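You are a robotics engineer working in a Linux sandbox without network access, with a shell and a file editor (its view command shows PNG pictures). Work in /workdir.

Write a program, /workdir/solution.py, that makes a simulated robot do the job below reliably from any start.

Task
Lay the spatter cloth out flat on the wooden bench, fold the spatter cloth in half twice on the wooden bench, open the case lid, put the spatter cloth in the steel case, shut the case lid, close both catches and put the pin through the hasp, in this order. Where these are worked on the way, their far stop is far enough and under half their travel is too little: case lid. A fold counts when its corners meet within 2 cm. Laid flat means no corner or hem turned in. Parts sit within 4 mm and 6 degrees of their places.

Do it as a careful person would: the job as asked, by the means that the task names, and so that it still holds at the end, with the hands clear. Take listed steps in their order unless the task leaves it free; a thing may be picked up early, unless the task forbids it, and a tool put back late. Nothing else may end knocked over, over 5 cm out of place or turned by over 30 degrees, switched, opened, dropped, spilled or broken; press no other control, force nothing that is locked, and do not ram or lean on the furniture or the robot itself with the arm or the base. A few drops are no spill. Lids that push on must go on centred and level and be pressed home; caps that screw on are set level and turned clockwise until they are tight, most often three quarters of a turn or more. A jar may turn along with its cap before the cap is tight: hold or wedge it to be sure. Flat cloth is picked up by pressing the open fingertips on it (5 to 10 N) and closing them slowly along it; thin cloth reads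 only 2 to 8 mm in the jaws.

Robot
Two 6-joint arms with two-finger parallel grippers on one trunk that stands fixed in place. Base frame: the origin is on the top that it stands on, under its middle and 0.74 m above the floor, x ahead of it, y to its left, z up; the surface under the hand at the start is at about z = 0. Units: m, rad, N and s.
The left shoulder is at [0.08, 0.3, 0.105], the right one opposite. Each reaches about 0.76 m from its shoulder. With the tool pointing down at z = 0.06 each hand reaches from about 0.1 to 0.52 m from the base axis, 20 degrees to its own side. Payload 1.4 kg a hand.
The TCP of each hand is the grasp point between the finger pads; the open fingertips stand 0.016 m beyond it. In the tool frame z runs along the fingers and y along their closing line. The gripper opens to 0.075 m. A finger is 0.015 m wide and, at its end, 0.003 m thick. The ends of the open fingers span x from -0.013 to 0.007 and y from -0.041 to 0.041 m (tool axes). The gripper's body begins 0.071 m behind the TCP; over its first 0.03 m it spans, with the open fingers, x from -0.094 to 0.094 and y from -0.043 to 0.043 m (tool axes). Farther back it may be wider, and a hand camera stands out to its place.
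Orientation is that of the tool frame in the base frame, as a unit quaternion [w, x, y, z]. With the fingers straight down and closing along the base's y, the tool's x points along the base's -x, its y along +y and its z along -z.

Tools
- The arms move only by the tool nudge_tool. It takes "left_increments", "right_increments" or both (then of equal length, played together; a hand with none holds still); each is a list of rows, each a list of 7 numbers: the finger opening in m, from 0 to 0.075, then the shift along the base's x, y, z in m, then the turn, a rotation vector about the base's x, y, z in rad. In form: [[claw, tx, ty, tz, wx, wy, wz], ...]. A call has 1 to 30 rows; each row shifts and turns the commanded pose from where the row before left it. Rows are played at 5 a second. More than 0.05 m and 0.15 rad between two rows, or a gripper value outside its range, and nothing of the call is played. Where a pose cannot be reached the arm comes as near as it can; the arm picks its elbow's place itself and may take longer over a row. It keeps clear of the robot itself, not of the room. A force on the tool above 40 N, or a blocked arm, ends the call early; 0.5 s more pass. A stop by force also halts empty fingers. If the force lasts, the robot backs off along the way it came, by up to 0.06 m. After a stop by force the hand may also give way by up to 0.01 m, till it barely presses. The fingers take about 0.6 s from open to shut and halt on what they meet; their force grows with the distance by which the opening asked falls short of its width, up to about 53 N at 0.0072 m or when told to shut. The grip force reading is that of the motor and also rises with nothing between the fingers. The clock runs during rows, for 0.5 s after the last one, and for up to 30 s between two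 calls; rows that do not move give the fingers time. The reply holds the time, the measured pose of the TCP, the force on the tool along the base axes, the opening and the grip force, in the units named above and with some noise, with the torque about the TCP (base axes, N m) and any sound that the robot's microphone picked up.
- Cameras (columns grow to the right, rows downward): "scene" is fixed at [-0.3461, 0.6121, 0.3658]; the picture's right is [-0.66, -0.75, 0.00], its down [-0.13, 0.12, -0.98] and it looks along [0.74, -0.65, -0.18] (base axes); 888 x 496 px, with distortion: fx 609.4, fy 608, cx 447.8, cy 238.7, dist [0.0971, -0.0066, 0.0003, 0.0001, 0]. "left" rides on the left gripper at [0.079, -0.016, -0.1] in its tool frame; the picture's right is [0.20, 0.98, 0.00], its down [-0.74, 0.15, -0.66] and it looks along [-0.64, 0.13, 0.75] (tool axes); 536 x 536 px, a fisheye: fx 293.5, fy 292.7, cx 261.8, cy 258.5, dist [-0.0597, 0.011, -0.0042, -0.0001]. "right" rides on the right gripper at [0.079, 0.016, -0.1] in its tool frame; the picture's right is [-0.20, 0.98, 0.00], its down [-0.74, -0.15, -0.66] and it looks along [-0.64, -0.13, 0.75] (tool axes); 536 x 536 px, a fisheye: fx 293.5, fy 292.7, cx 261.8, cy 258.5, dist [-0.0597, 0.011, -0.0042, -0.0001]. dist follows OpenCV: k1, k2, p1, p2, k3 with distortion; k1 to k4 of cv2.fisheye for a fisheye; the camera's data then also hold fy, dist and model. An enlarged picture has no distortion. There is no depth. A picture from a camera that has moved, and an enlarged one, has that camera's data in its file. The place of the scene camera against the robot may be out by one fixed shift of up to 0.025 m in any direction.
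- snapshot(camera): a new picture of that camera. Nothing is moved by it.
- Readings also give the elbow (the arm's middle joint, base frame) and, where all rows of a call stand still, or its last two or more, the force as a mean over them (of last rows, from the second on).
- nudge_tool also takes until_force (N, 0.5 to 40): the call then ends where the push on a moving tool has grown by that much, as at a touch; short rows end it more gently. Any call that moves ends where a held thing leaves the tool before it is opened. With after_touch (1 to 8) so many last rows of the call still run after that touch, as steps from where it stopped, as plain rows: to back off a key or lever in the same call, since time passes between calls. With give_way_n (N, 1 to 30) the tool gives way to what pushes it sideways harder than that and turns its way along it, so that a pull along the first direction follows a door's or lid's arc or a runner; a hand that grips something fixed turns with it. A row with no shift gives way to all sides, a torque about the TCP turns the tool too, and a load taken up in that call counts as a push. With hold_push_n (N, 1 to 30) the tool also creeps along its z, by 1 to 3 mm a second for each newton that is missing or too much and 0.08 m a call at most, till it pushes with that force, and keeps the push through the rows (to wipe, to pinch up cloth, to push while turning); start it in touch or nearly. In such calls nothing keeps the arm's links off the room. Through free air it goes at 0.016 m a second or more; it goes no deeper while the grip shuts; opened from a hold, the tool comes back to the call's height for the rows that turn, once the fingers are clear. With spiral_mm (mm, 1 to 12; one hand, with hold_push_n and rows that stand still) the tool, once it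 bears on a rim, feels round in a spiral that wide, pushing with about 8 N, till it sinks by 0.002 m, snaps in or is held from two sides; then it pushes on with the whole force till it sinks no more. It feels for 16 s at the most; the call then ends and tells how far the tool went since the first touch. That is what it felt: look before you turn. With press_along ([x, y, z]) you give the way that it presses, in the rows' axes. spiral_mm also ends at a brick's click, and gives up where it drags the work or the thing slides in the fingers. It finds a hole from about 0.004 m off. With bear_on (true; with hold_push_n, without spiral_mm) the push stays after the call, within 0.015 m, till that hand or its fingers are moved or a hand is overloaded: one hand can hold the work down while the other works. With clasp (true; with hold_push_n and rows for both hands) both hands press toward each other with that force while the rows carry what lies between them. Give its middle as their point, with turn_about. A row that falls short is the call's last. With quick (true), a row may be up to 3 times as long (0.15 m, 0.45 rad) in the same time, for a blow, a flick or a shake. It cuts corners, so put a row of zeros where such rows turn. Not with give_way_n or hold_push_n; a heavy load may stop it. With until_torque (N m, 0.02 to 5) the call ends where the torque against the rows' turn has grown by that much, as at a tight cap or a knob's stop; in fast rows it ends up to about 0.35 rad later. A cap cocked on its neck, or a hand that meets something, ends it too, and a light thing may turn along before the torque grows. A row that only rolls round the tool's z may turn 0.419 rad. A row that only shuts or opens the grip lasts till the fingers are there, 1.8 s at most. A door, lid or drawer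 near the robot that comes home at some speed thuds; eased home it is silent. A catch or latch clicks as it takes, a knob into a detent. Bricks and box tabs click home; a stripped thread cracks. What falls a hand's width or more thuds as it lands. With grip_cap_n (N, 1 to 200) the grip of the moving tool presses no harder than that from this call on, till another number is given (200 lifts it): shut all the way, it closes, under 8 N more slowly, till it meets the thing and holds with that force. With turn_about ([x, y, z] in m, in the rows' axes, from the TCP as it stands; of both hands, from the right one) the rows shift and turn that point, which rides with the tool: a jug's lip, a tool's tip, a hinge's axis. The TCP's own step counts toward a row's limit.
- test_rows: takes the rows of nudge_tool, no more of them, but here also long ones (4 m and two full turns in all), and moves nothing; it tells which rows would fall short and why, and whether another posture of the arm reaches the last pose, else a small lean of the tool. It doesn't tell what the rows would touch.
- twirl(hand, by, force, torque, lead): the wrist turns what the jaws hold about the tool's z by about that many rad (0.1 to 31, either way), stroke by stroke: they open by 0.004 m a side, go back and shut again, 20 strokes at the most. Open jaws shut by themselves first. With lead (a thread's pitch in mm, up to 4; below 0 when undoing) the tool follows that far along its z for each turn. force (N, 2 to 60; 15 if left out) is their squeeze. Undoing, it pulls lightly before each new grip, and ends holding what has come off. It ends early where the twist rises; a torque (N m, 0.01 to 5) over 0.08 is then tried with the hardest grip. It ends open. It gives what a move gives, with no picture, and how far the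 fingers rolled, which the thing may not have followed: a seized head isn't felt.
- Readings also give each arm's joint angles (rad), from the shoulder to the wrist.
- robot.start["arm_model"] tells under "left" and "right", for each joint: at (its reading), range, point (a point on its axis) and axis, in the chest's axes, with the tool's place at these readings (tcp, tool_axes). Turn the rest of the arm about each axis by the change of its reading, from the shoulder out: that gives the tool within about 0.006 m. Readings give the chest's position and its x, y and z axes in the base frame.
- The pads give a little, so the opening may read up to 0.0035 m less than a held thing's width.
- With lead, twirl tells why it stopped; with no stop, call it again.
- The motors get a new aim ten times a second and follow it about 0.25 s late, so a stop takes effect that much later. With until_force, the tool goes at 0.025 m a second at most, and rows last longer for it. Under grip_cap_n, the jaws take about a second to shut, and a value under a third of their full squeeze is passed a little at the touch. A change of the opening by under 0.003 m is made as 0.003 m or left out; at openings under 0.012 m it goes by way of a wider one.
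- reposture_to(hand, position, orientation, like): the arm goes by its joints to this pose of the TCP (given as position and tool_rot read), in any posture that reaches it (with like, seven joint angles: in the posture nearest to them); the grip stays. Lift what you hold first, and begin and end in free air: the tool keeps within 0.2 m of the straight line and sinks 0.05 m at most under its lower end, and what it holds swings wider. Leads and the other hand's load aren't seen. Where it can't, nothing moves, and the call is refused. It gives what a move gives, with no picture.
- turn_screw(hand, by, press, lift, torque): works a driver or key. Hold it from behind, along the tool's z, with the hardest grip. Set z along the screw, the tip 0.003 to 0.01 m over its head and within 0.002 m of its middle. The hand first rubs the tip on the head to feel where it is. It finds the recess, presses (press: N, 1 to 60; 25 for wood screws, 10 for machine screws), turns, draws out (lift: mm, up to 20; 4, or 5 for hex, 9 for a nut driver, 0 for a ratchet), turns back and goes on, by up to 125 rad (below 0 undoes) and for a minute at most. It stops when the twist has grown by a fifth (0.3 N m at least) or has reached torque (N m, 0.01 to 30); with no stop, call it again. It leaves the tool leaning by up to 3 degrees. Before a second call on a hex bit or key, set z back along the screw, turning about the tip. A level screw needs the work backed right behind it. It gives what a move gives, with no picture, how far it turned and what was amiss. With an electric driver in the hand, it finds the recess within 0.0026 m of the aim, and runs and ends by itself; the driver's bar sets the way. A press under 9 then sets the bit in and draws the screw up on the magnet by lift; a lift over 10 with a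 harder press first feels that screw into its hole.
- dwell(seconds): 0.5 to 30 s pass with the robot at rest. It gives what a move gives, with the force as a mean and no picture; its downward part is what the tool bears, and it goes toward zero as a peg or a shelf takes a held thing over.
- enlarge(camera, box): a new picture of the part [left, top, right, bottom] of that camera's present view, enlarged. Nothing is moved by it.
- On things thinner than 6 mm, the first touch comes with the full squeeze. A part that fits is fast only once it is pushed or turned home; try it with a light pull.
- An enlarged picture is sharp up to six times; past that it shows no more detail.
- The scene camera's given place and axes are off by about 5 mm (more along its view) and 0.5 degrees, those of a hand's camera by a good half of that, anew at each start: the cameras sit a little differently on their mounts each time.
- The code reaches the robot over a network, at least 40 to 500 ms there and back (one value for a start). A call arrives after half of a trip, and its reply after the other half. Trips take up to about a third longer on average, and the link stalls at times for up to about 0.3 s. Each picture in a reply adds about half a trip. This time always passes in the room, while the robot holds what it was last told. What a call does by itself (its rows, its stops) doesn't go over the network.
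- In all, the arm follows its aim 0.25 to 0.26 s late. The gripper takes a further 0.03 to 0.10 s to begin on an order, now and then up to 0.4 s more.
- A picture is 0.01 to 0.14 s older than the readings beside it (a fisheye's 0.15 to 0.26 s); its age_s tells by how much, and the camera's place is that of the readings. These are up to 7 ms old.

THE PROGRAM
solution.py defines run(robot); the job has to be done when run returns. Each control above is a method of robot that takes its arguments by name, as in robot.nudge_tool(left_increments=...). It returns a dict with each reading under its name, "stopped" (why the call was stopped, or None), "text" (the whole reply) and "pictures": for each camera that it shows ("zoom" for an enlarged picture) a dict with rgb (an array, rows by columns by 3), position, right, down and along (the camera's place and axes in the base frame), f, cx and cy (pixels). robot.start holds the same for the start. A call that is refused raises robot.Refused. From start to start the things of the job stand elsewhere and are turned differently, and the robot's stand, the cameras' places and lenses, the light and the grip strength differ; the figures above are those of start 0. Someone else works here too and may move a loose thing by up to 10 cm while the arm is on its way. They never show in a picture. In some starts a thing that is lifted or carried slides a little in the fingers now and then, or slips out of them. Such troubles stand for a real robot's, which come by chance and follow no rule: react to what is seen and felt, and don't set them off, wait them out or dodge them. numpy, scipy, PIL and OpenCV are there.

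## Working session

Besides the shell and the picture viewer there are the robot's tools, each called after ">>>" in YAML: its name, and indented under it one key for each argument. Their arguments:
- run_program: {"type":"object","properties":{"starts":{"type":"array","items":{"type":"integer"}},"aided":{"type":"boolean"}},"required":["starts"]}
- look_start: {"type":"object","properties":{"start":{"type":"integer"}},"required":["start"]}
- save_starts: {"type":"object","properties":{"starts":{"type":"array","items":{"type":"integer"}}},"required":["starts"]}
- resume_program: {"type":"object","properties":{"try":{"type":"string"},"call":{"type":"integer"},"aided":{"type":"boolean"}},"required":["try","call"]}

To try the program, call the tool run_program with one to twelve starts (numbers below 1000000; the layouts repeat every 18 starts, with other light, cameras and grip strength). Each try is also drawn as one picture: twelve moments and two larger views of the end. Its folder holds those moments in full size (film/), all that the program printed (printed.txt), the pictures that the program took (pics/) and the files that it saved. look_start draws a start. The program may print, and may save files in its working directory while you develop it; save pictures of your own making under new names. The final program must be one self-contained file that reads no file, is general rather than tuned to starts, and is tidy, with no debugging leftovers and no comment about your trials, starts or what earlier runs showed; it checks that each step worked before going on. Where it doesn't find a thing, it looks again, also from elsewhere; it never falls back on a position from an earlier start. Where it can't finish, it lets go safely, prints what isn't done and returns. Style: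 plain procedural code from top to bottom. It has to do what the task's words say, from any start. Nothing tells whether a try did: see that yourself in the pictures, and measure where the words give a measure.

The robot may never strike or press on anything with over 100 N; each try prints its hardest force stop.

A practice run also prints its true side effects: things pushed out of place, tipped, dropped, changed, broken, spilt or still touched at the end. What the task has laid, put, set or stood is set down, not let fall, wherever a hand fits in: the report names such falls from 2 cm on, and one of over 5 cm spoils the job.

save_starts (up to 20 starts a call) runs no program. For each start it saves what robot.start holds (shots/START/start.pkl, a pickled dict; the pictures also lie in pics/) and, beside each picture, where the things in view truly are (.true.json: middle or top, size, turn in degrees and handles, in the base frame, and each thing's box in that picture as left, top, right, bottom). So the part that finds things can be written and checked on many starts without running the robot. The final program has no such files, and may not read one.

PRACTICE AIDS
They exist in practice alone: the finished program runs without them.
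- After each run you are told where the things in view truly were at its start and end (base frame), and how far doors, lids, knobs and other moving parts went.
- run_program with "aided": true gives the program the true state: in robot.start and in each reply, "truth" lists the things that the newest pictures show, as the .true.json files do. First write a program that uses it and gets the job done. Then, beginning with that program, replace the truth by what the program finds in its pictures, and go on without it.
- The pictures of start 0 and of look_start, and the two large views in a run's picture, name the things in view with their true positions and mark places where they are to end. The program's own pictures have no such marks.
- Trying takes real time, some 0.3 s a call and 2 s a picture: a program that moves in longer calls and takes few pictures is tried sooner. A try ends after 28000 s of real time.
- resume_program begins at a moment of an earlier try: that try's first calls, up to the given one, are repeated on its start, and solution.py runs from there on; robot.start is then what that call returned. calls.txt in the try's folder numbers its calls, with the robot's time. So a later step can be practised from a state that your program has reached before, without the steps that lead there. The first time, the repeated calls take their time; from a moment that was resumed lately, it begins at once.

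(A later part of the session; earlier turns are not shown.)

```bash
cd /workdir; cat src/f_flat.py; sed -n '/^def fold_second/,/^def is_folded/p' src/old/s028/g_fold.py
```

```text
# ---------------------------------------------------------------- sliding the cloth on the bench

LANE = -0.33  # the middle line of the free bench, in the bench's frame


def out_from_robot(x):
    """The case frame's x for a place so far ahead of the robot."""
    return x - S.bench[0]


def away():
    return level(S.bench[2])


def plan_stroke(hand, start, end, shun=(0, 0, 0), other=False):
    """How the shut fingertips best slide from start to end, the hand leaning away from the direction `shun`.

    Returns the cost, the joint readings above the start, and those along the way."""
    share = np.array([0, 0, 0.33, 0.67, 1, 1])
    points = start + share[:, None] * (end - start) + np.array([HOVER, 0, 0, 0, 0, HOVER])[:, None] * UP
    best = np.zeros(5)
    for spread in (1, 0.4, 0.15):
        tries = best + np.linspace(0, spread, 150)[:, None] ** 0.5 * S.random.normal(size=(150, 5)) * [0.5, 0.3, 0.35, 0.2, 1.2]
        lean, swing = (tries[:, [k]] + tries[:, [k + 1]] * (share - 0.5) for k in (0, 2))
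        R = hand_axes(heading(points - arm_base(hand)), lean) @ turn(0, swing) @ turn(2, tries[:, 4:])
        q = joints_at(hand, points, R)
        cost = 2 + 2 * R[..., 2, 2] - 0.7 * R[..., 2] @ shun + 0.25 * (R[..., 0] @ unit(end - start)) ** 2
        cost = cost.mean(1) + strain(hand, q, 0, other=other).max(1) + 0.01 * tries[:, 4] ** 2
        best, path = tries[np.argmin(cost)], q[np.argmin(cost)]
    return SimpleNamespace(hand=hand, cost=cost.min(), above=path[0], whole=path, path=path[1:-1], start=start, end=end)


def set_on(stroke, push, from_outside=0.0):
    """Press the shut fingertips on the start of a stroke, coming in low from `from_outside` ahead of it."""
    hand, ahead = stroke.hand, from_outside * unit(stroke.end - stroke.start)
    R = true_tool(hand, stroke.above, S.errors[hand])[1]
    hover(hand, stroke.start + ahead, R, 0)
    bench = 0
    if from_outside:
        bear_down({hand: stroke.start + ahead}, 3)
        bench = min(tip_pose(hand)[0][2], 0.007)
        ease([hand], bench + 0.012, 0.002)
    bear_down({hand: stroke.start + bench * UP}, push)


def slide(strokes, push):
    """Run the strokes, and go on by what the soft arms have stayed behind."""
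    pressing = dict(hold_push_n=push, press_along=[0, 0, -1])
    if not follow({s.hand: through(s.path, 6) for s in strokes}, 0.012, **pressing):
        lags = {s.hand: (s.end - tip_pose(s.hand)[0]) * [1, 1, 0] for s in strokes}
        play({hand: [[0, *unit(lag) * np.clip(size(lag) - 0.01, 0, 0.04) / 4, 0, 0, 0]] * 4 for hand, lag in lags.items()}, **pressing)


def lift_off(hands):
    shift(hands, 0.09 * UP, 0.04)


def drag(moves, from_outside=0.0):
    """Press the cloth and slide it, with both hands at once if they can. moves: for each hand, start and end."""
    strokes, other = {}, False
    for hand in ("left", "right", "left") if len(moves) > 1 else moves:
        strokes[hand] = plan_stroke(hand, *moves[hand], other=other)
        other = strokes[hand].whole
    turns = [list(strokes.values())]
    if max(stroke.cost for stroke in turns[0]) > 3:
        turns = [[min((plan_stroke(hand, *move) for hand in SIDE), key=lambda stroke: stroke.cost)] for move in moves.values()]
    for strokes in turns:
        note("drag", *(x for s in strokes for x in (s.hand, s.cost, in_bench(s.start), in_bench(s.end))))  # dev
        if max(stroke.cost for stroke in strokes) <= 3:
            if len(strokes) == 1:
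                park(OTHER[strokes[0].hand])
            for stroke in strokes[::-1]:
                set_on(stroke, 6, from_outside)
            slide(strokes, 6)
            lift_off([stroke.hand for stroke in strokes])


def turn_cloth(middle, to, angle, push=5):
    """Press the open fingertips on the middle of the cloth, and turn it as they slide it to another place."""
    share = np.linspace(0, 1, 25)
    points = middle + share[:, None] * (to - middle)
    R = hand_axes(heading(middle - arm_base("right")) + np.linspace(-0.8, 0.8, 9)[:, None] + (share - 0.5) * angle)
    paths = joints_at("right", points, R)
    costs = strain("right", paths, OPEN).max(1) + 0.01 * abs(paths[..., 5]).max(1)
    note("turn", angle, costs.min())  # dev
    if not costs.min() < 3:
        return drag({"right": (middle, to)})
    hover("right", middle + 0.02 * UP, R[np.argmin(costs), 0], OPEN)
    bear_down({"right": middle + 0.003 * UP}, push)
    follow({"right": paths[np.argmin(costs)]}, 0.012, hold_push_n=push, press_along=[0, 0, -1])
    lift_off(["right"])


def near_edge(hand):
    """The bench frame's x from which on a hand can pinch a corner at its side of the lane."""
    for x in out_from_robot(np.arange(0.15, 0.26, 0.01)):
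        point = grip_place(hand, at_bench(x, LANE + SIDE[hand] * CLOTH / 2), S.bench[2])
        if stance(hand, point, S.bench[2], BITE + GAP, other=False)[1] < 0.15:
            break
    return x


def push_back(corners):
    """Slide corners that lie too near the robot away from it. True if there were any."""
    short = {hand: S.near[hand] - in_bench(corner)[0] for hand, corner in corners.items()}
    if max(short.values()) < 0.01:
        return False
    starts = {hand: corner * [1, 1, 0] + 0.062 * away() + 0.03 * SIDE[hand] * np.cross(away(), UP)
              for hand, corner in corners.items() if short[hand] > -0.01}
    drag({hand: (start, start + (max(short.values()) + 0.012) * away()) for hand, start in starts.items()})
    return True


# ---------------------------------------------------------------- taking a hem and laying it down

INSET = 0.018  # from a corner to the grip, along the hem
BITE, GAP = 0.038, 0.012  # from the hem to the finger on the cloth, and to the finger on the bench
TUCK = 0.031  # how far the hem springs out from the fingertips when they open
HANG = 0.273  # how far the cloth hangs below them


def grip_place(hand, corner, way):
    """Where a hand pinches a corner, closing along the heading `way` into the cloth."""
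    return corner * [1, 1, 0] + (BITE - GAP) / 2 * level(way) + INSET * level(way - SIDE[hand] * np.pi / 2)


def is_bare(view, point):
    spots = square(point, 0.01)[None]
    return sample(view, wooden(view) * unhidden(view), spots).mean() > 0.7


def take_corners(ends, tilt):
    """Pinch two corners, each across its own hem as far as the arms allow. True if both are held."""
    square_on = heading(into_cloth({hand: end["point"] for hand, end in ends.items()}))
    for share in (1, 0.6, 0.3, 0):
        ways = {hand: square_on + share * wrap(heading(end["inward"]) + SIDE[hand] * np.pi / 4 - square_on)
                for hand, end in ends.items()}
        points = {hand: grip_place(hand, end["point"], ways[hand]) for hand, end in ends.items()}
        axes, cost = stances(points, ways, BITE + GAP, tilt)
        if cost < 2:
            break
    note("take", cost, share, wrap(ways["left"] - square_on), wrap(ways["right"] - square_on))  # dev
    if cost > 4:
        return False
    for hand in ("right", "left"):
        hover(hand, points[hand], axes[hand], BITE + GAP)
    for hand, end in ends.items():
        view = look(hand)
        seen = corner_near(view, end["point"], end["inward"])
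        if seen is not None:
            points[hand] = grip_place(hand, seen[0], ways[hand])
        elif is_bare(view, end["point"] + 0.03 * end["inward"]):
            return False
    if not pinch(points):
        let_go(SIDE)
        return False
    for hand in SIDE:
        turn_held([hand], S.bench[2] - ways[hand])
    return True


def hang(x):
    """Lift the held hem over the lane and draw it taut. Returns the places at x on the bench for the hands."""
    span = min(size(between_hands()), 0.26) - 0.01
    places = abreast(max(x, out_from_robot(0.31)), LANE, HANG + 0.03, span)
    carry({hand: [(tip_pose(hand)[0] + place) / 2 + 0.04 * UP, place] for hand, place in places.items()}, step=0.025)
    if all(map(holds, SIDE)):
        span = stretch(0.266) - 0.004
    scene()  # dev
    return abreast(x, LANE, 0, span)


def draw(places, way, path, within=0.002, **options):
    """Take the hands through steps (ahead, height) from their places on the bench, and settle them at the last."""
    routes = {hand: [place + ahead * way + z * UP for ahead, z in path] for hand, place in places.items()}
    carry(routes, **options)
    settle({hand: route[-1] for hand, route in routes.items()}, within)


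def lay_sheet():
    """Hang the cloth by its held hem and lay it down toward the robot."""
    reach = out_from_robot(0.45 + 0.2 * max(S.bench[1] - 0.095, 0))
    places = hang(min(LEAFLET_X - 0.015, S.near["right"] + CLOTH, reach))
    draw(places, -away(), [(-0.02, HANG + 0.01)], 0.006)
    draw(places, -away(), [(-0.01, HANG - 0.016), (0.03, HANG - 0.04), (0.13, HANG - 0.11), (0.21, 0.072), (HANG, RELEASE)])
    let_go(SIDE)


def lay_lower_half():
    """Hang the cloth by its held hem and lay its lower half down away from the robot. Returns the start's places."""
    places = hang(min(out_from_robot(0.27), LEAFLET_X - 0.19))
    draw(places, away(), [(-0.018, HANG + 0.014)], 0.004, step=0.012)
    path = [(0.016, HANG - 0.014), (0.055, 0.235), (0.125, 0.18), (0.2, 0.1), (0.145, 0.092)]
    draw(places, away(), path, 0.006)
    return places


def swap_hems():
    """Lay the held cloth down so that its other hem lies nearest."""
    draw(lay_lower_half(), away(), [(0.1, 0.065), (0.085, RELEASE)], 0.006)
    let_go(SIDE)


# ---------------------------------------------------------------- laying the cloth flat

def near_ends(corners, mask):
    """The cloth's near left and near right corner; where none is seen, the rim's outermost point there."""
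    rim, options = rim_of(mask), {}
    for hand, side in SIDE.items():
        inward = level(S.bench[2] - side * np.pi / 4)
        outermost = dict(point=rim[np.argmin(rim @ inward)], inward=inward, doubt=4.5, rough=1, seen=False)
        options[hand] = [dict(end, cost=end["doubt"] + (end["point"] - outermost["point"]) @ inward / 0.03 - 2 * end["inward"] @ inward)
                         for end in [outermost] + [dict(corner, seen=True) for corner in corners] if end["inward"] @ inward > 0.35]
    pairs = [(left, right) for left in options["left"] for right in options["right"]]
    return dict(zip(SIDE, min(pairs, key=lambda pair: pair[0]["cost"] + pair[1]["cost"] + 9 * (
        pair[0]["inward"] @ pair[1]["inward"] < -0.7) + 20 * (size(pair[0]["point"] - pair[1]["point"]) < 0.09))))


def hems_between(corners, mask):
    """How doubtful it is that a whole hem lies straight between two corners, and these; the surest first."""
    hems, rim = [], rim_of(mask)
    for pair in itertools.permutations(corners, 2):
        ends = {hand: corner["point"] for hand, corner in zip(SIDE, pair)}
        way = into_cloth(ends)
        askew = [wrap(heading(corner["inward"]) - heading(way) + side * np.pi / 4) for corner, side in zip(pair, (1, -1))]
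        short, bulge = CLOTH - size(ends["right"] - ends["left"]), -((rim - ends["left"]) @ way).min()
        hems.append((pair[0]["doubt"] + pair[1]["doubt"] + abs(np.array(askew)).sum() / 0.3 + max(short / 0.03, -short / 0.008)
                     + bulge / 0.015, ends))
    return sorted(hems, key=lambda hem: hem[0])


def best_hem(corners, mask, just_laid, hangs):
    """By how much the cloth must turn for the hem that is best to take to face the robot; None if none is seen.

    The more `hangs` have been in vain since the last turn, the sooner it is a side hem."""
    options = []
    for doubt, ends in hems_between(corners, mask):
        angle = wrap(S.bench[2] - heading(into_cloth(ends)))
        note("hem", doubt, angle, *map(truth_of, ends.values())) if doubt < 18 else 0  # dev
        if doubt < 14:
            options.append((doubt + min(2.5, 6.5 - 2 * hangs) * abs(np.sin(angle)) + (0.5 if just_laid else -1.5) * np.cos(angle), angle))
    return min(options)[1] if options else None


def pull_out(ends):
    """Draw the two near corners toward the robot and apart."""
    moves = {}
    for hand, end in ends.items():
        start = end["point"] * [1, 1, 0] + (0.014 if end["seen"] and end["rough"] > 0.05 else 0.021) * end["inward"]
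        x = in_bench(start)[0]
        x = min(x, np.clip(x - 0.035, S.near[hand] + 0.015, S.near["right"] + 0.035))
        moves[hand] = start, at_bench(x, LANE + SIDE[hand] * 0.131), end["inward"]
    drag(moves, 0.03)


def is_flat(mask):
    """True if an outline is that of the whole cloth, out to each corner."""
    corners = outer_corners(mask)
    sides, diagonals = size(corners - np.roll(corners, 1, 0)), size(corners[:2] - corners[2:])
    note("flat?", spread_of(mask), sides, diagonals)  # dev
    return spread_of(mask) > 0.955 and sides.min() > 0.925 * CLOTH and diagonals.min() > 0.945 * np.sqrt(2) * CLOTH


def lane_middle():
    return at_bench(out_from_robot(0.315), LANE)


def turn_heap(views, mask):
    """Turn the heap so that a corner of it points to the near left or the near right. Returns a new survey."""
    corners = sure_corners(views)
    aim = S.bench[2] + np.pi / 4 - (heading(corners[0]["inward"]) if corners else 0)
    to_turn = 1.7 + wrap(aim - 1.7, np.pi / 2)
    for _ in range(3):
        if to_turn < 0.55:
            break
        turn_cloth(middle_of(mask), lane_middle(), min(1.15 * to_turn, 2.3))
        before, (views, mask) = mask, survey(lane_middle())
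        to_turn -= turn_between(before, mask)
        state("turned"); note("to_turn", to_turn)  # dev
    return views, mask


def take_near_corners(views, mask):
    """Draw out the two corners that lie nearest and pinch them. Returns if both are held, and if they lay clean."""
    pulls, missed, tilts = 0, False, [0, 0, 0.05, -0.03, 0.05]
    while tilts and not is_flat(mask):
        ends = near_ends(sure_corners(views), mask)
        span = size(ends["left"]["point"] - ends["right"]["point"])
        note("ends", span, *(x for e in ends.values() for x in (truth_of(e["point"]), e["doubt"], e["rough"])))  # dev
        clean = span > 0.27 and max(end["rough"] for end in ends.values()) < 0.07
        unsure = span < 0.25 or not all(end["seen"] for end in ends.values())
        if missed or not clean and pulls < 1 + (span < 0.285) + unsure:
            pull_out(ends)
            pulls, missed = pulls + 1, False
        else:
            tilt = tilts.pop(0)
            if len(tilts) < 2 or not push_back({hand: end["point"] for hand, end in ends.items()}):
                missed = not take_corners(ends, tilt)
                if not missed:
                    return True, clean
        views, mask = survey(middle_of(mask))
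        state("near")  # dev
    return False, False


def lay_flat():
    """Hang the cloth by two corners and lay it down, till it lies flat. Returns a survey of it."""
    lays, hangs, turns = 0, 0, 0
    for attempt in range(14):
        views, mask = survey(lane_middle())
        state("flat")  # dev
        if is_flat(mask):
            return views, mask
        angle = best_hem(sure_corners(views), mask, lays > 0, hangs) if attempt else None
        if angle is None and spread_of(mask) < 0.42 and not attempt % 4:
            views, mask = turn_heap(views, mask)
        elif angle is not None and 0.55 < abs(angle) < 2.5 and turns < 3:
            turn_cloth(middle_of(mask), lane_middle(), np.clip(2 * angle, -2.3, 2.3))
            lays, hangs, turns = 0, 0, turns + 1
            continue
        turns, swap = 0, lays > 0 if angle is None else abs(angle) >= 2.5
        with another_try():
            held, clean = take_near_corners(views, mask)
            swap = lays > 1 or swap and not clean
            note("SWAP" if swap else "LAY", held, clean)  # dev
            if held:
                swap_hems() if swap else lay_sheet()
                lays, hangs = 0 if swap else lays + 1, hangs + 1
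    raise Failed("the cloth does not lie flat")
def fold_second(views, mask, tilt):
    """Take the right end of the strip over onto its left end. False if it was not taken whole."""
    box = bundle(mask)[0]
    right_end = end_in(views, {"left": box[1], "right": box[2]}, 0.03)[0]
    left_end = end_in(views, {"left": box[3], "right": box[0]}, 0.03)[0]
    way = into_cloth(right_end)
    hem = right_end["left"] * [1, 1, 0] + 0.072 * np.cross(way, UP)
    x, y, _ = in_bench(hem)
    if x < TRAY_X + 0.015 and y < TRAY_Y + GAP + 0.005:
        start = (box[0] + box[3]) * [0.5, 0.5, 0] - 0.07 * way
        turn_cloth(start, start + (TRAY_Y + GAP + 0.015 - y) * way, 0)
        return False
    if not take_edge(hem, way, BITE, tilt):
        return False
    draw({"right": hem}, way, [(0.07, 0.058)], 0.006, step=0.012)
    view = look("right")
    band = hem + np.arange(-0.07, 0.05, 0.002)[:, None, None] * np.cross(way, UP) + np.arange(0, 0.012, 0.002)[:, None] * way
    left_behind = sample(view, (orangeness(view) > 0.5) * unhidden(view), band).mean()
    note("left behind", left_behind, sample(view, unhidden(view), band).mean())  # dev
    if left_behind > 0.6 or not holds("right"):
        draw({"right": hem}, way, [(0.025, RELEASE)], 0.004, step=0.012)
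        let_go(["right"], OPEN)
        return False
    draw({"right": hem}, way, [(0.11, 0.09), (0.155, 0.105), (0.2, 0.085)], 0.006, step=0.012)
    views = [look("right"), look_over("left", square((box[0] + box[3]) / 2, 0.14), distance=0.3)]
    left_end, misfit = end_in(views, left_end)
    back = into_cloth(left_end)
    note("left end", misfit, wrap(heading(-back) - heading(way)), in_bench(left_end["right"]), truth_of(left_end["right"]))  # dev
    park("left")
    turn_held(["right"], heading(-back) - heading(way))
    aim = left_end["right"] * [1, 1, 0] + 0.072 * np.cross(UP, back)
    draw({"right": aim}, back, [(0.055, 0.056), (TUCK, RELEASE)], step=0.012)
    look("right")  # dev
    fingers(["right"], [0.012, OPEN / 2, OPEN, OPEN])
    shift(["right"], 0.02 * UP - 0.05 * tip_pose("right")[1][:, 2], 0.015)
    return True


def fold_twice():
    """Lay the cloth flat and fold it twice, anew from where it is not as it should be."""
    for _ in range(4):
        views, mask = lay_flat()
        for scoop in (False, True, True):
            if not take_hem(views, mask, scoop):
                break
            fold_first()
            views, mask = survey(lane_middle())
            state("fold1")  # dev
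            if is_folded(mask, CLOTH):
                break
        for tilt in (0.09, 0.12, 0.06, 0.15):
            if not is_folded(mask, CLOTH):
                break
            fold_second(views, mask, tilt)
            views, mask = survey(middle_of(mask))
            state("fold2")  # dev
        if is_folded(mask, CLOTH / 2):
            return
    raise Failed("the folds are not even")


# ---------------------------------------------------------------- putting the cloth in the case

def lay_in_case(length):
    """Carry the packet, held by its crease, over the open case and lay it on the floor from the hinge on."""
    way, drop = level(S.case[2] - np.pi / 2), length - BITE
    far, upright = {"right": at_case(0, length / 2 + 0.005, 0.004)}, S.held["right"]
    carry({"right": [tip_pose("right")[0] * [1, 1, 0] + (drop + 0.11) * UP]}, step=0.015)
    scene()  # dev
    draw(far, way, [(0.15, drop + 0.11), (0.05, drop + 0.1), (0.005, drop + 0.05), (0, drop + 0.012)], 0.004, step=0.015)
    scene(); look("right")  # dev
    S.held["right"] = spin(0.35 * np.cross(UP, way)) @ upright
    draw(far, way, [(0.008, drop - 0.012), (0.05, drop - 0.035), (drop - 0.03, 0.05), (drop + 0.004, 0.022)], step=0.012)
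    look("right")  # dev
    fingers(["right"], [0.016, 0.035, 0.055, 0.055])
    look("right")  # dev
    shift(["right"], 0.03 * UP - 0.06 * tip_pose("right")[1][:, 2], 0.015)


def lies_in_case():
    """True if views from above show cloth on the case's floor and none on or over its walls."""
    x, y = np.meshgrid(*[np.arange(-0.14, 0.14, 0.002)] * 2)
    ring, views = np.maximum(abs(x), abs(y)), []
    for _ in range(2):
        views.append(look_over("right", square(at_case(0, 0, 0.004), 0.2), views, 0.3))
    orange = np.min([sample(view, (orangeness(view) > 0.5) | (unhidden(view) == 0), at_case(x, y, 0.05)) for view in views], 0)
    seen = np.max([sample(view, unhidden(view), at_case(x, y, 0.05)) for view in views], 0)
    inside, over = ((orange * seen)[where].sum() * 0.002 ** 2 for where in (ring < 0.1, ring > 0.107))
    state("stowed"); note("in case", inside, over)  # dev
    return inside > 0.008 and over < 0.0001


def stow():
    for tilt in (0.14, 0.1, 0.18, 0.14):
        box, sides = bundle(survey(lane_middle())[1])
        crease, way = (box[1] + box[2]) / 2, unit(box[0] - box[1])
        if take_edge(crease, way, 0.045, tilt, 0.003):
            turn_held(["right"], S.case[2] + np.pi / 2 - heading(way))
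            lay_in_case(sides[0])
            if lies_in_case():
                return
    raise Failed("the cloth is not in the case")
```

```bash
cd /workdir; cat /tmp/k1.py; python3 /tmp/k1.py 043 109 6 4 7 108 2>&1 | head -60; cat src/dev.py; cat src/x19.py
```

```text
import re,sys,numpy as np
run=sys.argv[1]
for s in sys.argv[2:]:
    on=False; print('==',s)
    for l in open(f'/workdir/runs/{run}_start{s}/log.txt'):
        if 'KIND' in l: print(l.split('KIND')[1].strip())
        if '] closed' in l: print('  cl',l.split()[-1],end='')
        if 'MISS2' in l: on=True; print()
        if 'STATE unfold' in l: on=False
        if on and 'pinched' in l: print('  pinched',l.split()[-1])
        m=re.search(r'STATE (\w+) \S+ (\S+) (\[\[.*\]\])',l)
        if m and on and m[1]!='packet':
            c=np.array(eval(m[3]))*1000; print(f'  {m[1]:7s} top {m[2]} mean',c.mean(0).round().astype(int)[:2],' '.join('(%d,%d,z%d)'%(*(p[:2]-c.mean(0)[:2]).round(),p[2]) for p in c))
== 109
{'grip': 0.55, 'bite': 0.045, 'scoop': 1}
  cl 0.0036  cl 0.0033  cl 0.0053  cl 0.0033
  hang    top 0.178 mean [ 104 -210] (1,6,z25) (-1,18,z26) (3,-14,z27) (-4,-10,z28)
  draped  top 0.03 mean [ 101 -320] (1,5,z1) (-2,7,z9) (5,-8,z1) (-4,-4,z2)
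  hang    top 0.175 mean [  84 -206] (0,4,z21) (-1,15,z23) (7,-14,z27) (-5,-5,z23)
  draped  top 0.033 mean [  78 -306] (-1,6,z1) (-3,5,z9) (10,-12,z1) (-7,0,z1)
  hang    top 0.173 mean [  53 -204] (-1,2,z19) (-1,14,z21) (8,-12,z25) (-6,-4,z20)
  draped  top 0.026 mean [  48 -282] (-1,6,z1) (-3,6,z8) (11,-12,z1) (-8,0,z1)
  fold2   top 0.027 mean [  48 -282] (-1,7,z1) (-3,6,z8) (11,-12,z1) (-8,-1,z2)
  pinched 0.0046
  hang    top 0.168 mean [80 93] (6,5,z28) (0,13,z46) (4,-15,z21) (-8,-4,z23)
  draped  top 0.05 mean [72 48] (11,-2,z5) (-11,0,z15) (4,-2,z5) (-4,2,z6)
  stowed  top 0.041 mean [72 48] (11,-2,z5) (-11,0,z14) (4,-2,z5) (-4,2,z6)
== 6
{'grip': 0.72, 'bite': 0.045, 'scoop': 1}
  cl 0.0055  cl 0.0038  cl 0.0041  cl 0.0046
  hang    top 0.179 mean [ -22 -194] (3,14,z24) (-2,16,z28) (2,-22,z28) (-2,-8,z23)
  draped  top 0.035 mean [ -10 -327] (0,7,z2) (-4,5,z5) (8,-13,z1) (-4,2,z1)
  hang    top 0.179 mean [ -39 -208] (5,12,z24) (-2,20,z28) (3,-25,z33) (-7,-8,z23)
  draped  top 0.036 mean [ -32 -310] (-1,7,z3) (-3,4,z5) (11,-14,z1) (-7,4,z2)
  hang    top 0.181 mean [ -70 -213] (6,12,z25) (0,22,z29) (3,-26,z37) (-8,-7,z25)
  draped  top 0.03 mean [ -60 -288] (-1,8,z2) (-4,2,z5) (12,-14,z1) (-7,4,z1)
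  fold2   top 0.024 mean [ -60 -286] (-1,8,z2) (-3,2,z5) (12,-14,z1) (-7,4,z1)
  pinched 0.0035
  hang    top 0.165 mean [59 92] (7,16,z19) (-19,18,z51) (14,-30,z20) (-2,-3,z13)
  draped  top 0.045 mean [63 48] (10,9,z7) (-31,-8,z10) (17,-10,z5) (5,9,z5)
  stowed  top 0.045 mean [64 48] (10,9,z7) (-30,-7,z10) (16,-10,z5) (4,8,z5)
== 4
{'grip': 0.9, 'bite': 0.045, 'scoop': 1}
  cl 0.004  cl 0.0034  cl 0.0046
  hang    top 0.172 mean [ -37 -173] (-1,12,z25) (-14,3,z25) (11,-9,z29) (4,-6,z26)
  draped  top 0.036 mean [ -20 -328] (-2,6,z6) (-8,8,z7) (12,-14,z1) (-2,0,z3)
  hang    top 0.171 mean [ -56 -196] (6,10,z23) (-13,18,z25) (10,-22,z28) (-4,-6,z21)
  draped  top 0.033 mean [ -43 -316] (-3,7,z5) (-9,6,z7) (16,-14,z1) (-3,2,z1)
  hang    top 0.175 mean [ -84 -194] (6,13,z27) (-14,20,z30) (10,-25,z32) (-2,-7,z26)
  draped  top 0.03 mean [ -65 -296] (-4,9,z4) (-8,3,z7) (17,-15,z1) (-5,4,z1)
  fold2   top 0.029 mean [ -64 -294] (-5,8,z4) (-7,4,z7) (17,-16,z1) (-6,4,z1)
  pinched 0.0099
  hang    top 0.166 mean [17 15] (-85,-37,z5) (46,65,z45) (13,56,z9) (27,-84,z5)
  draped  top 0.051 mean [16  2] (-84,-26,z5) (28,42,z36) (28,54,z5) (28,-71,z5)
  stowed  top 0.045 mean [20  2] (-89,-27,z5) (30,42,z33) (37,57,z5) (23,-71,z5)
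== 7
{'grip': 0.55, 'bite': 0.03, 'scoop': 1}
  cl 0.0039  cl 0.0031  cl 0.0027  cl 0.0043  cl 0.002  cl 0.0035  cl 0.0031  cl 0.0027  cl 0.0035  cl 0.0031
  hang    top 0.191 mean [ -36 -199] (-8,9,z25) (-22,3,z44) (20,-5,z44) (8,-7,z22)
  draped  top 0.055 mean [ -48 -330] (-8,15,z5) (-24,-6,z7) (23,-19,z1) (9,10,z1)
  hang    top 0.19 mean [ -61 -196] (-9,6,z20) (-23,-2,z42) (21,-1,z41) (10,-2,z18)
  draped  top 0.054 mean [ -72 -317] (-10,14,z4) (-26,-8,z7) (24,-17,z1) (12,11,z1)
  hang    top 0.194 mean [ -92 -197] (-9,4,z23) (-24,-1,z45) (21,-2,z44) (13,-1,z21)
  draped  top 0.05 mean [ -99 -293] (-11,14,z4) (-26,-10,z6) (25,-16,z1) (11,11,z1)
  fold2   top 0.047 mean [ -99 -293] (-11,14,z4) (-26,-10,z6) (25,-16,z1) (11,11,z1)
== 108
{'grip': 0.72, 'bite': 0.038, 'scoop': 1}
  cl 0.0075  cl 0.0032  cl 0.0035  cl 0.0035
  hang    top 0.192 mean [  24 -174] (1,14,z33) (-2,13,z56) (8,-20,z52) (-6,-8,z27)
  draped  top 0.044 mean [  18 -331] (-4,19,z4) (-8,0,z7) (26,-39,z1) (-15,19,z1)
  hang    top 0.189 mean [   4 -171] (3,15,z32) (-5,13,z53) (9,-24,z51) (-6,-4,z23)
  draped  top 0.045 mean [  -4 -314] (4,13,z7) (-5,-4,z21) (10,-23,z1) (-9,14,z1)
  hang    top 0.189 mean [ -28 -171] (2,15,z30) (-6,11,z50) (10,-22,z51) (-6,-3,z23)


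import pickle, time, traceback, collections
LOG = []; TXT = []; D = SimpleNamespace(calls=0, t0=time.time(), truth={}, start=None, case0=None)
def fmt(x):
    if isinstance(x, (np.ndarray, list, tuple)):
        try: return str(np.round(np.array(x, float), 4).tolist()).replace(' ', '')
        except Exception: return str(x)
    return f'{x:.4g}' if isinstance(x, (float, np.floating)) else str(x)
def note(*a):
    TXT.append(f'[{D.calls} t={S.reply["clock"]:.0f} w={time.time()-D.t0:.0f}] ' + ' '.join(map(fmt, a)))
def keep_view(view):
    v = dict(view); v['png'] = cv2.imencode('.jpg', v.pop('rgb'), [cv2.IMWRITE_JPEG_QUALITY, 97, cv2.IMWRITE_JPEG_SAMPLING_FACTOR, cv2.IMWRITE_JPEG_SAMPLING_FACTOR_444])[1]; v['call'] = D.calls; v['truth'] = dict(D.truth); v['case'] = S.case
    v['where'] = [f.name for f in traceback.extract_stack()[-7:-2] if f.name[0] != '<']; v['errors'] = S.errors[view['hand']] if view.get('hand') in SIDE else None
    LOG.append(v)
    t = D.truth['spatter cloth']
    note('  view', len(LOG) - 1, view.get('hand'), '/'.join(v['where'][-3:]), in_bench(true_corners()).round(3), t['lies_open'], t['top_z'])
BLANK = dict(now=-1, centre=[0, 0, 0], yaw=0, own_corners=np.zeros((4, 3)), lies_open=-1, top_z=-1)
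def take_truth(r):
    for t in (r.get('truth') or [])[::-1]:
        if t['name'] == 'steel case':
            k = [k for k in t if k.startswith('top') and np.size(t[k]) == 3]
            if not k: continue
            t = dict(t, centre=t[k[0]])
        D.truth[t['name']] = {**BLANK, **t}
    if D.case0 is None and D.truth['steel case'] is not BLANK: D.case0 = np.array(D.truth['steel case']['centre']) * [1, 1, 0]
class Proxy:
    def __init__(self, robot):
        self.r = robot; self.start = robot.start; self.Refused = robot.Refused
        D.truth = {k: BLANK for k in ('spatter cloth', 'steel case', 'case lid', 'locking pin')}; take_truth(robot.start)
    def __getattr__(self, name):
        def call(**kw):
            if S.reply['clock'] > LIMIT and not getattr(D, 'over', 0): D.over = 1; raise RuntimeError('time')
            r = getattr(self.r, name)(**kw); D.calls += 1; take_truth(r)
            if 'left_position' in r:
                S.reply = r
                where = '/'.join(f.name for f in traceback.extract_stack()[-6:-1] if f.name not in ('play', 'follow', 'run', 'main', '<module>'))
                extra = [l for l in r['text'].split('\n') if l and not l.startswith(('left', 'right', 'chest', 'clock'))]
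                for h in SIDE:
                    if h + '_increments' in kw or kw.get('hand') == h or name == 'dwell':
                        note('   ', where, h[0], len(kw.get(h + '_increments', [])), 'tip', in_bench(tip_pose(h)[0]), 'F', r[h + '_force'], 'M', r[h + '_moment'], 'w', r[h + '_grip_width'], r[h + '_grip_force'], r['stopped'] or '', *extra)
            return r
        return call
def dump():
    pickle.dump(dict(views=LOG, state={k: v for k, v in vars(S).items() if k not in ('robot', 'reply', 'random')}, start=D.start, case0=D.case0), open('log.pkl', 'wb'))
    open('log.txt', 'w').write('\n'.join(TXT) + '\n')
def scene(tag=''):
    v = dict(S.robot.snapshot(camera='scene')['pictures']['scene']); keep_view(v)
main, LIMIT = run, 1250
def run(robot):
    robot = Proxy(robot)
    try: main(robot)
    except Exception:
        TXT.append(traceback.format_exc()); print(traceback.format_exc()[-200:])
    finally: dump()
def in_truth(p):
    return at_bench(*(np.array(p, float) - (0 if D.case0 is None else D.case0)).T)
def true_corners():
    return in_truth(D.truth['spatter cloth']['own_corners'])
def state(tag):
    T=D.truth['spatter cloth']; c=in_bench(true_corners())
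    note('STATE',tag,T['lies_open'],T['top_z'],c.round(3),'pairs mm',[round(1000*size(c[i]-c[j])) for i,j in ((0,1),(3,2),(0,3),(1,2),(0,2),(1,3))]); LOG[-1]['tag']=str(tag)
def truth_of(p):
    d=size((true_corners()-p)[:,:2]); return f'c{d.argmin()}:{1000*d.min():.0f}'
def dev_resume(robot, keep_case=False):
    import zlib, base64
    S.reply=robot.start
    robot.start=dict(robot.start,pictures={h:robot.snapshot(camera=h)['pictures'][h] for h in SIDE}); begin(robot)
    saved=pickle.loads(zlib.decompress(base64.b64decode(SAVED)))
    D.start=min(saved,key=lambda s:min(size(np.array(saved[s]['q'])-joints(h)).min() for h in SIDE))
    vars(S).update(saved[D.start]['state']); D.case0=saved[D.start]['case0']; S.lid_open=False
    if not keep_case: S.case=S.bench
    S.grip={h:(width(h) if width(h)>.01 else 0) for h in SIDE}; note('resumed',D.start,time.time()%10000)
def dev_start(robot):
    import zlib, base64
    begin(robot); saved=pickle.loads(zlib.decompress(base64.b64decode(SAVED)))
    far=lambda s:size(np.array(saved[s]['scene'])-robot.start['pictures']['scene']['position'])
    D.start=min(saved,key=far)
    if far(D.start)>1e-4: D.start=-1; find_case()
    else:
        st=saved[D.start]['state']; S.errors=st['errors']; S.case=S.bench=st['bench']; D.case0=saved[D.start]['case0']
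        for hand in SIDE: shift([hand], [-0.08, 0, 0.02]); park(hand)
    note('start',D.start); S.near={hand:near_edge(hand) for hand in SIDE}; clear_lane()
def true_box():
    c=true_corners()*[1,1,0]; return c[np.argsort((heading(c-c.mean(0))-S.bench[2]-np.pi/2)%(2*np.pi))]


LIMIT = 2000
def quick_close(hands, opening):
    play({h: [[o, 0, 0, 0.0002 * (-1) ** k, 0, 0, 0] for k, o in enumerate([*np.arange(0, opening - 0.003, 0.004)[::-1], 0, 0, 0])] for h in hands})
def st(tag):
    look('right'); state(tag)
def main(robot):
    dev_resume(robot)
    mask = survey(lane_middle())[1]; state('strip')
    corners = outer_corners(mask)
    crease, way = corners[:2].mean(0), unit(corners[1] - corners[0]); across = np.cross(UP, way)
    rim = rim_of(mask) - crease; mid = (rim[abs(rim @ way) < 0.03] @ across); near, far = mid.min(), mid.max()
    M = crease + (near + 0.006) * across; centre = crease + (near + far) / 2 * across
    note('strip', near, far, (true_corners().mean(0) - crease) @ way)
    R, cost = stance('right', M, heading(way), .068); note('stance', cost, R[:, 0], R[:, 2])
    hover('right', M, R, .068)
    pinch({'right': M}); st('gathered')
    go('right', M + 0.008 * UP)
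    PHI = 0
    for share, opening, z in ((.33, .045, .006), (.62, .045, .006), (.9, .045, .0055), (.55, .045, .007)):
        fingers(['right'], [.012, .03]); shift(['right'], .035 * UP)
        p = crease + (near + share * (far - near)) * across
        R = stance('right', p + .006 * UP, heading(way), .05)[0]
        go('right', p + 0.04 * UP, R, grip=opening); go('right', p + (z + .004) * UP); settle({'right': p + z * UP})
        if PHI:
            play({'right': [[o, 0, 0, .0008, 0, 0, 0] for o in (.036, .028, .02, .013, .013)]}); st('guided')
            go('right', p + .012 * UP - .004 * way, spin(PHI * np.cross(way, UP)) @ R); settle({'right': p + .011 * UP - .004 * way}, .002); opening = .012; st('tilted')
        quick_close(['right'], opening); S.held['right'] = tip_pose('right')[1]; st('closed'); note('width', width('right'), tip_pose('right')[0][2])
    S.held['right'] = spin(-PHI * np.cross(way, UP)) @ S.held['right']
    draw({'right': p}, way, [(0, TENT)], 0.003, step=0.012); st('tent'); scene()
    length, right = 0.135, np.cross(away(), UP)
    turn_held(["right"], heading(right) - heading(way))
    carry({"right": [tip_pose("right")[0] * [1, 1, 0] + (length + 0.025) * UP]}, 0.012); st('hang')
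    drape({"right": at_bench(out_from_robot(0.35), -0.2)}, right, length, [(0.125, length - 0.03), (0.165, length - 0.035), (0.205, length - 0.06), (0.235, 0.045), (0.245, 0.016)], 0.6)
    mask = survey(lane_middle())[1]; state('fold2'); note('box', bundle(mask)[1])
    print('\n'.join(l.split('[[')[0]+l[l.find('pairs'):][:60] for l in TXT if 'STATE' in l or 'width' in l or 'box' in l))
```

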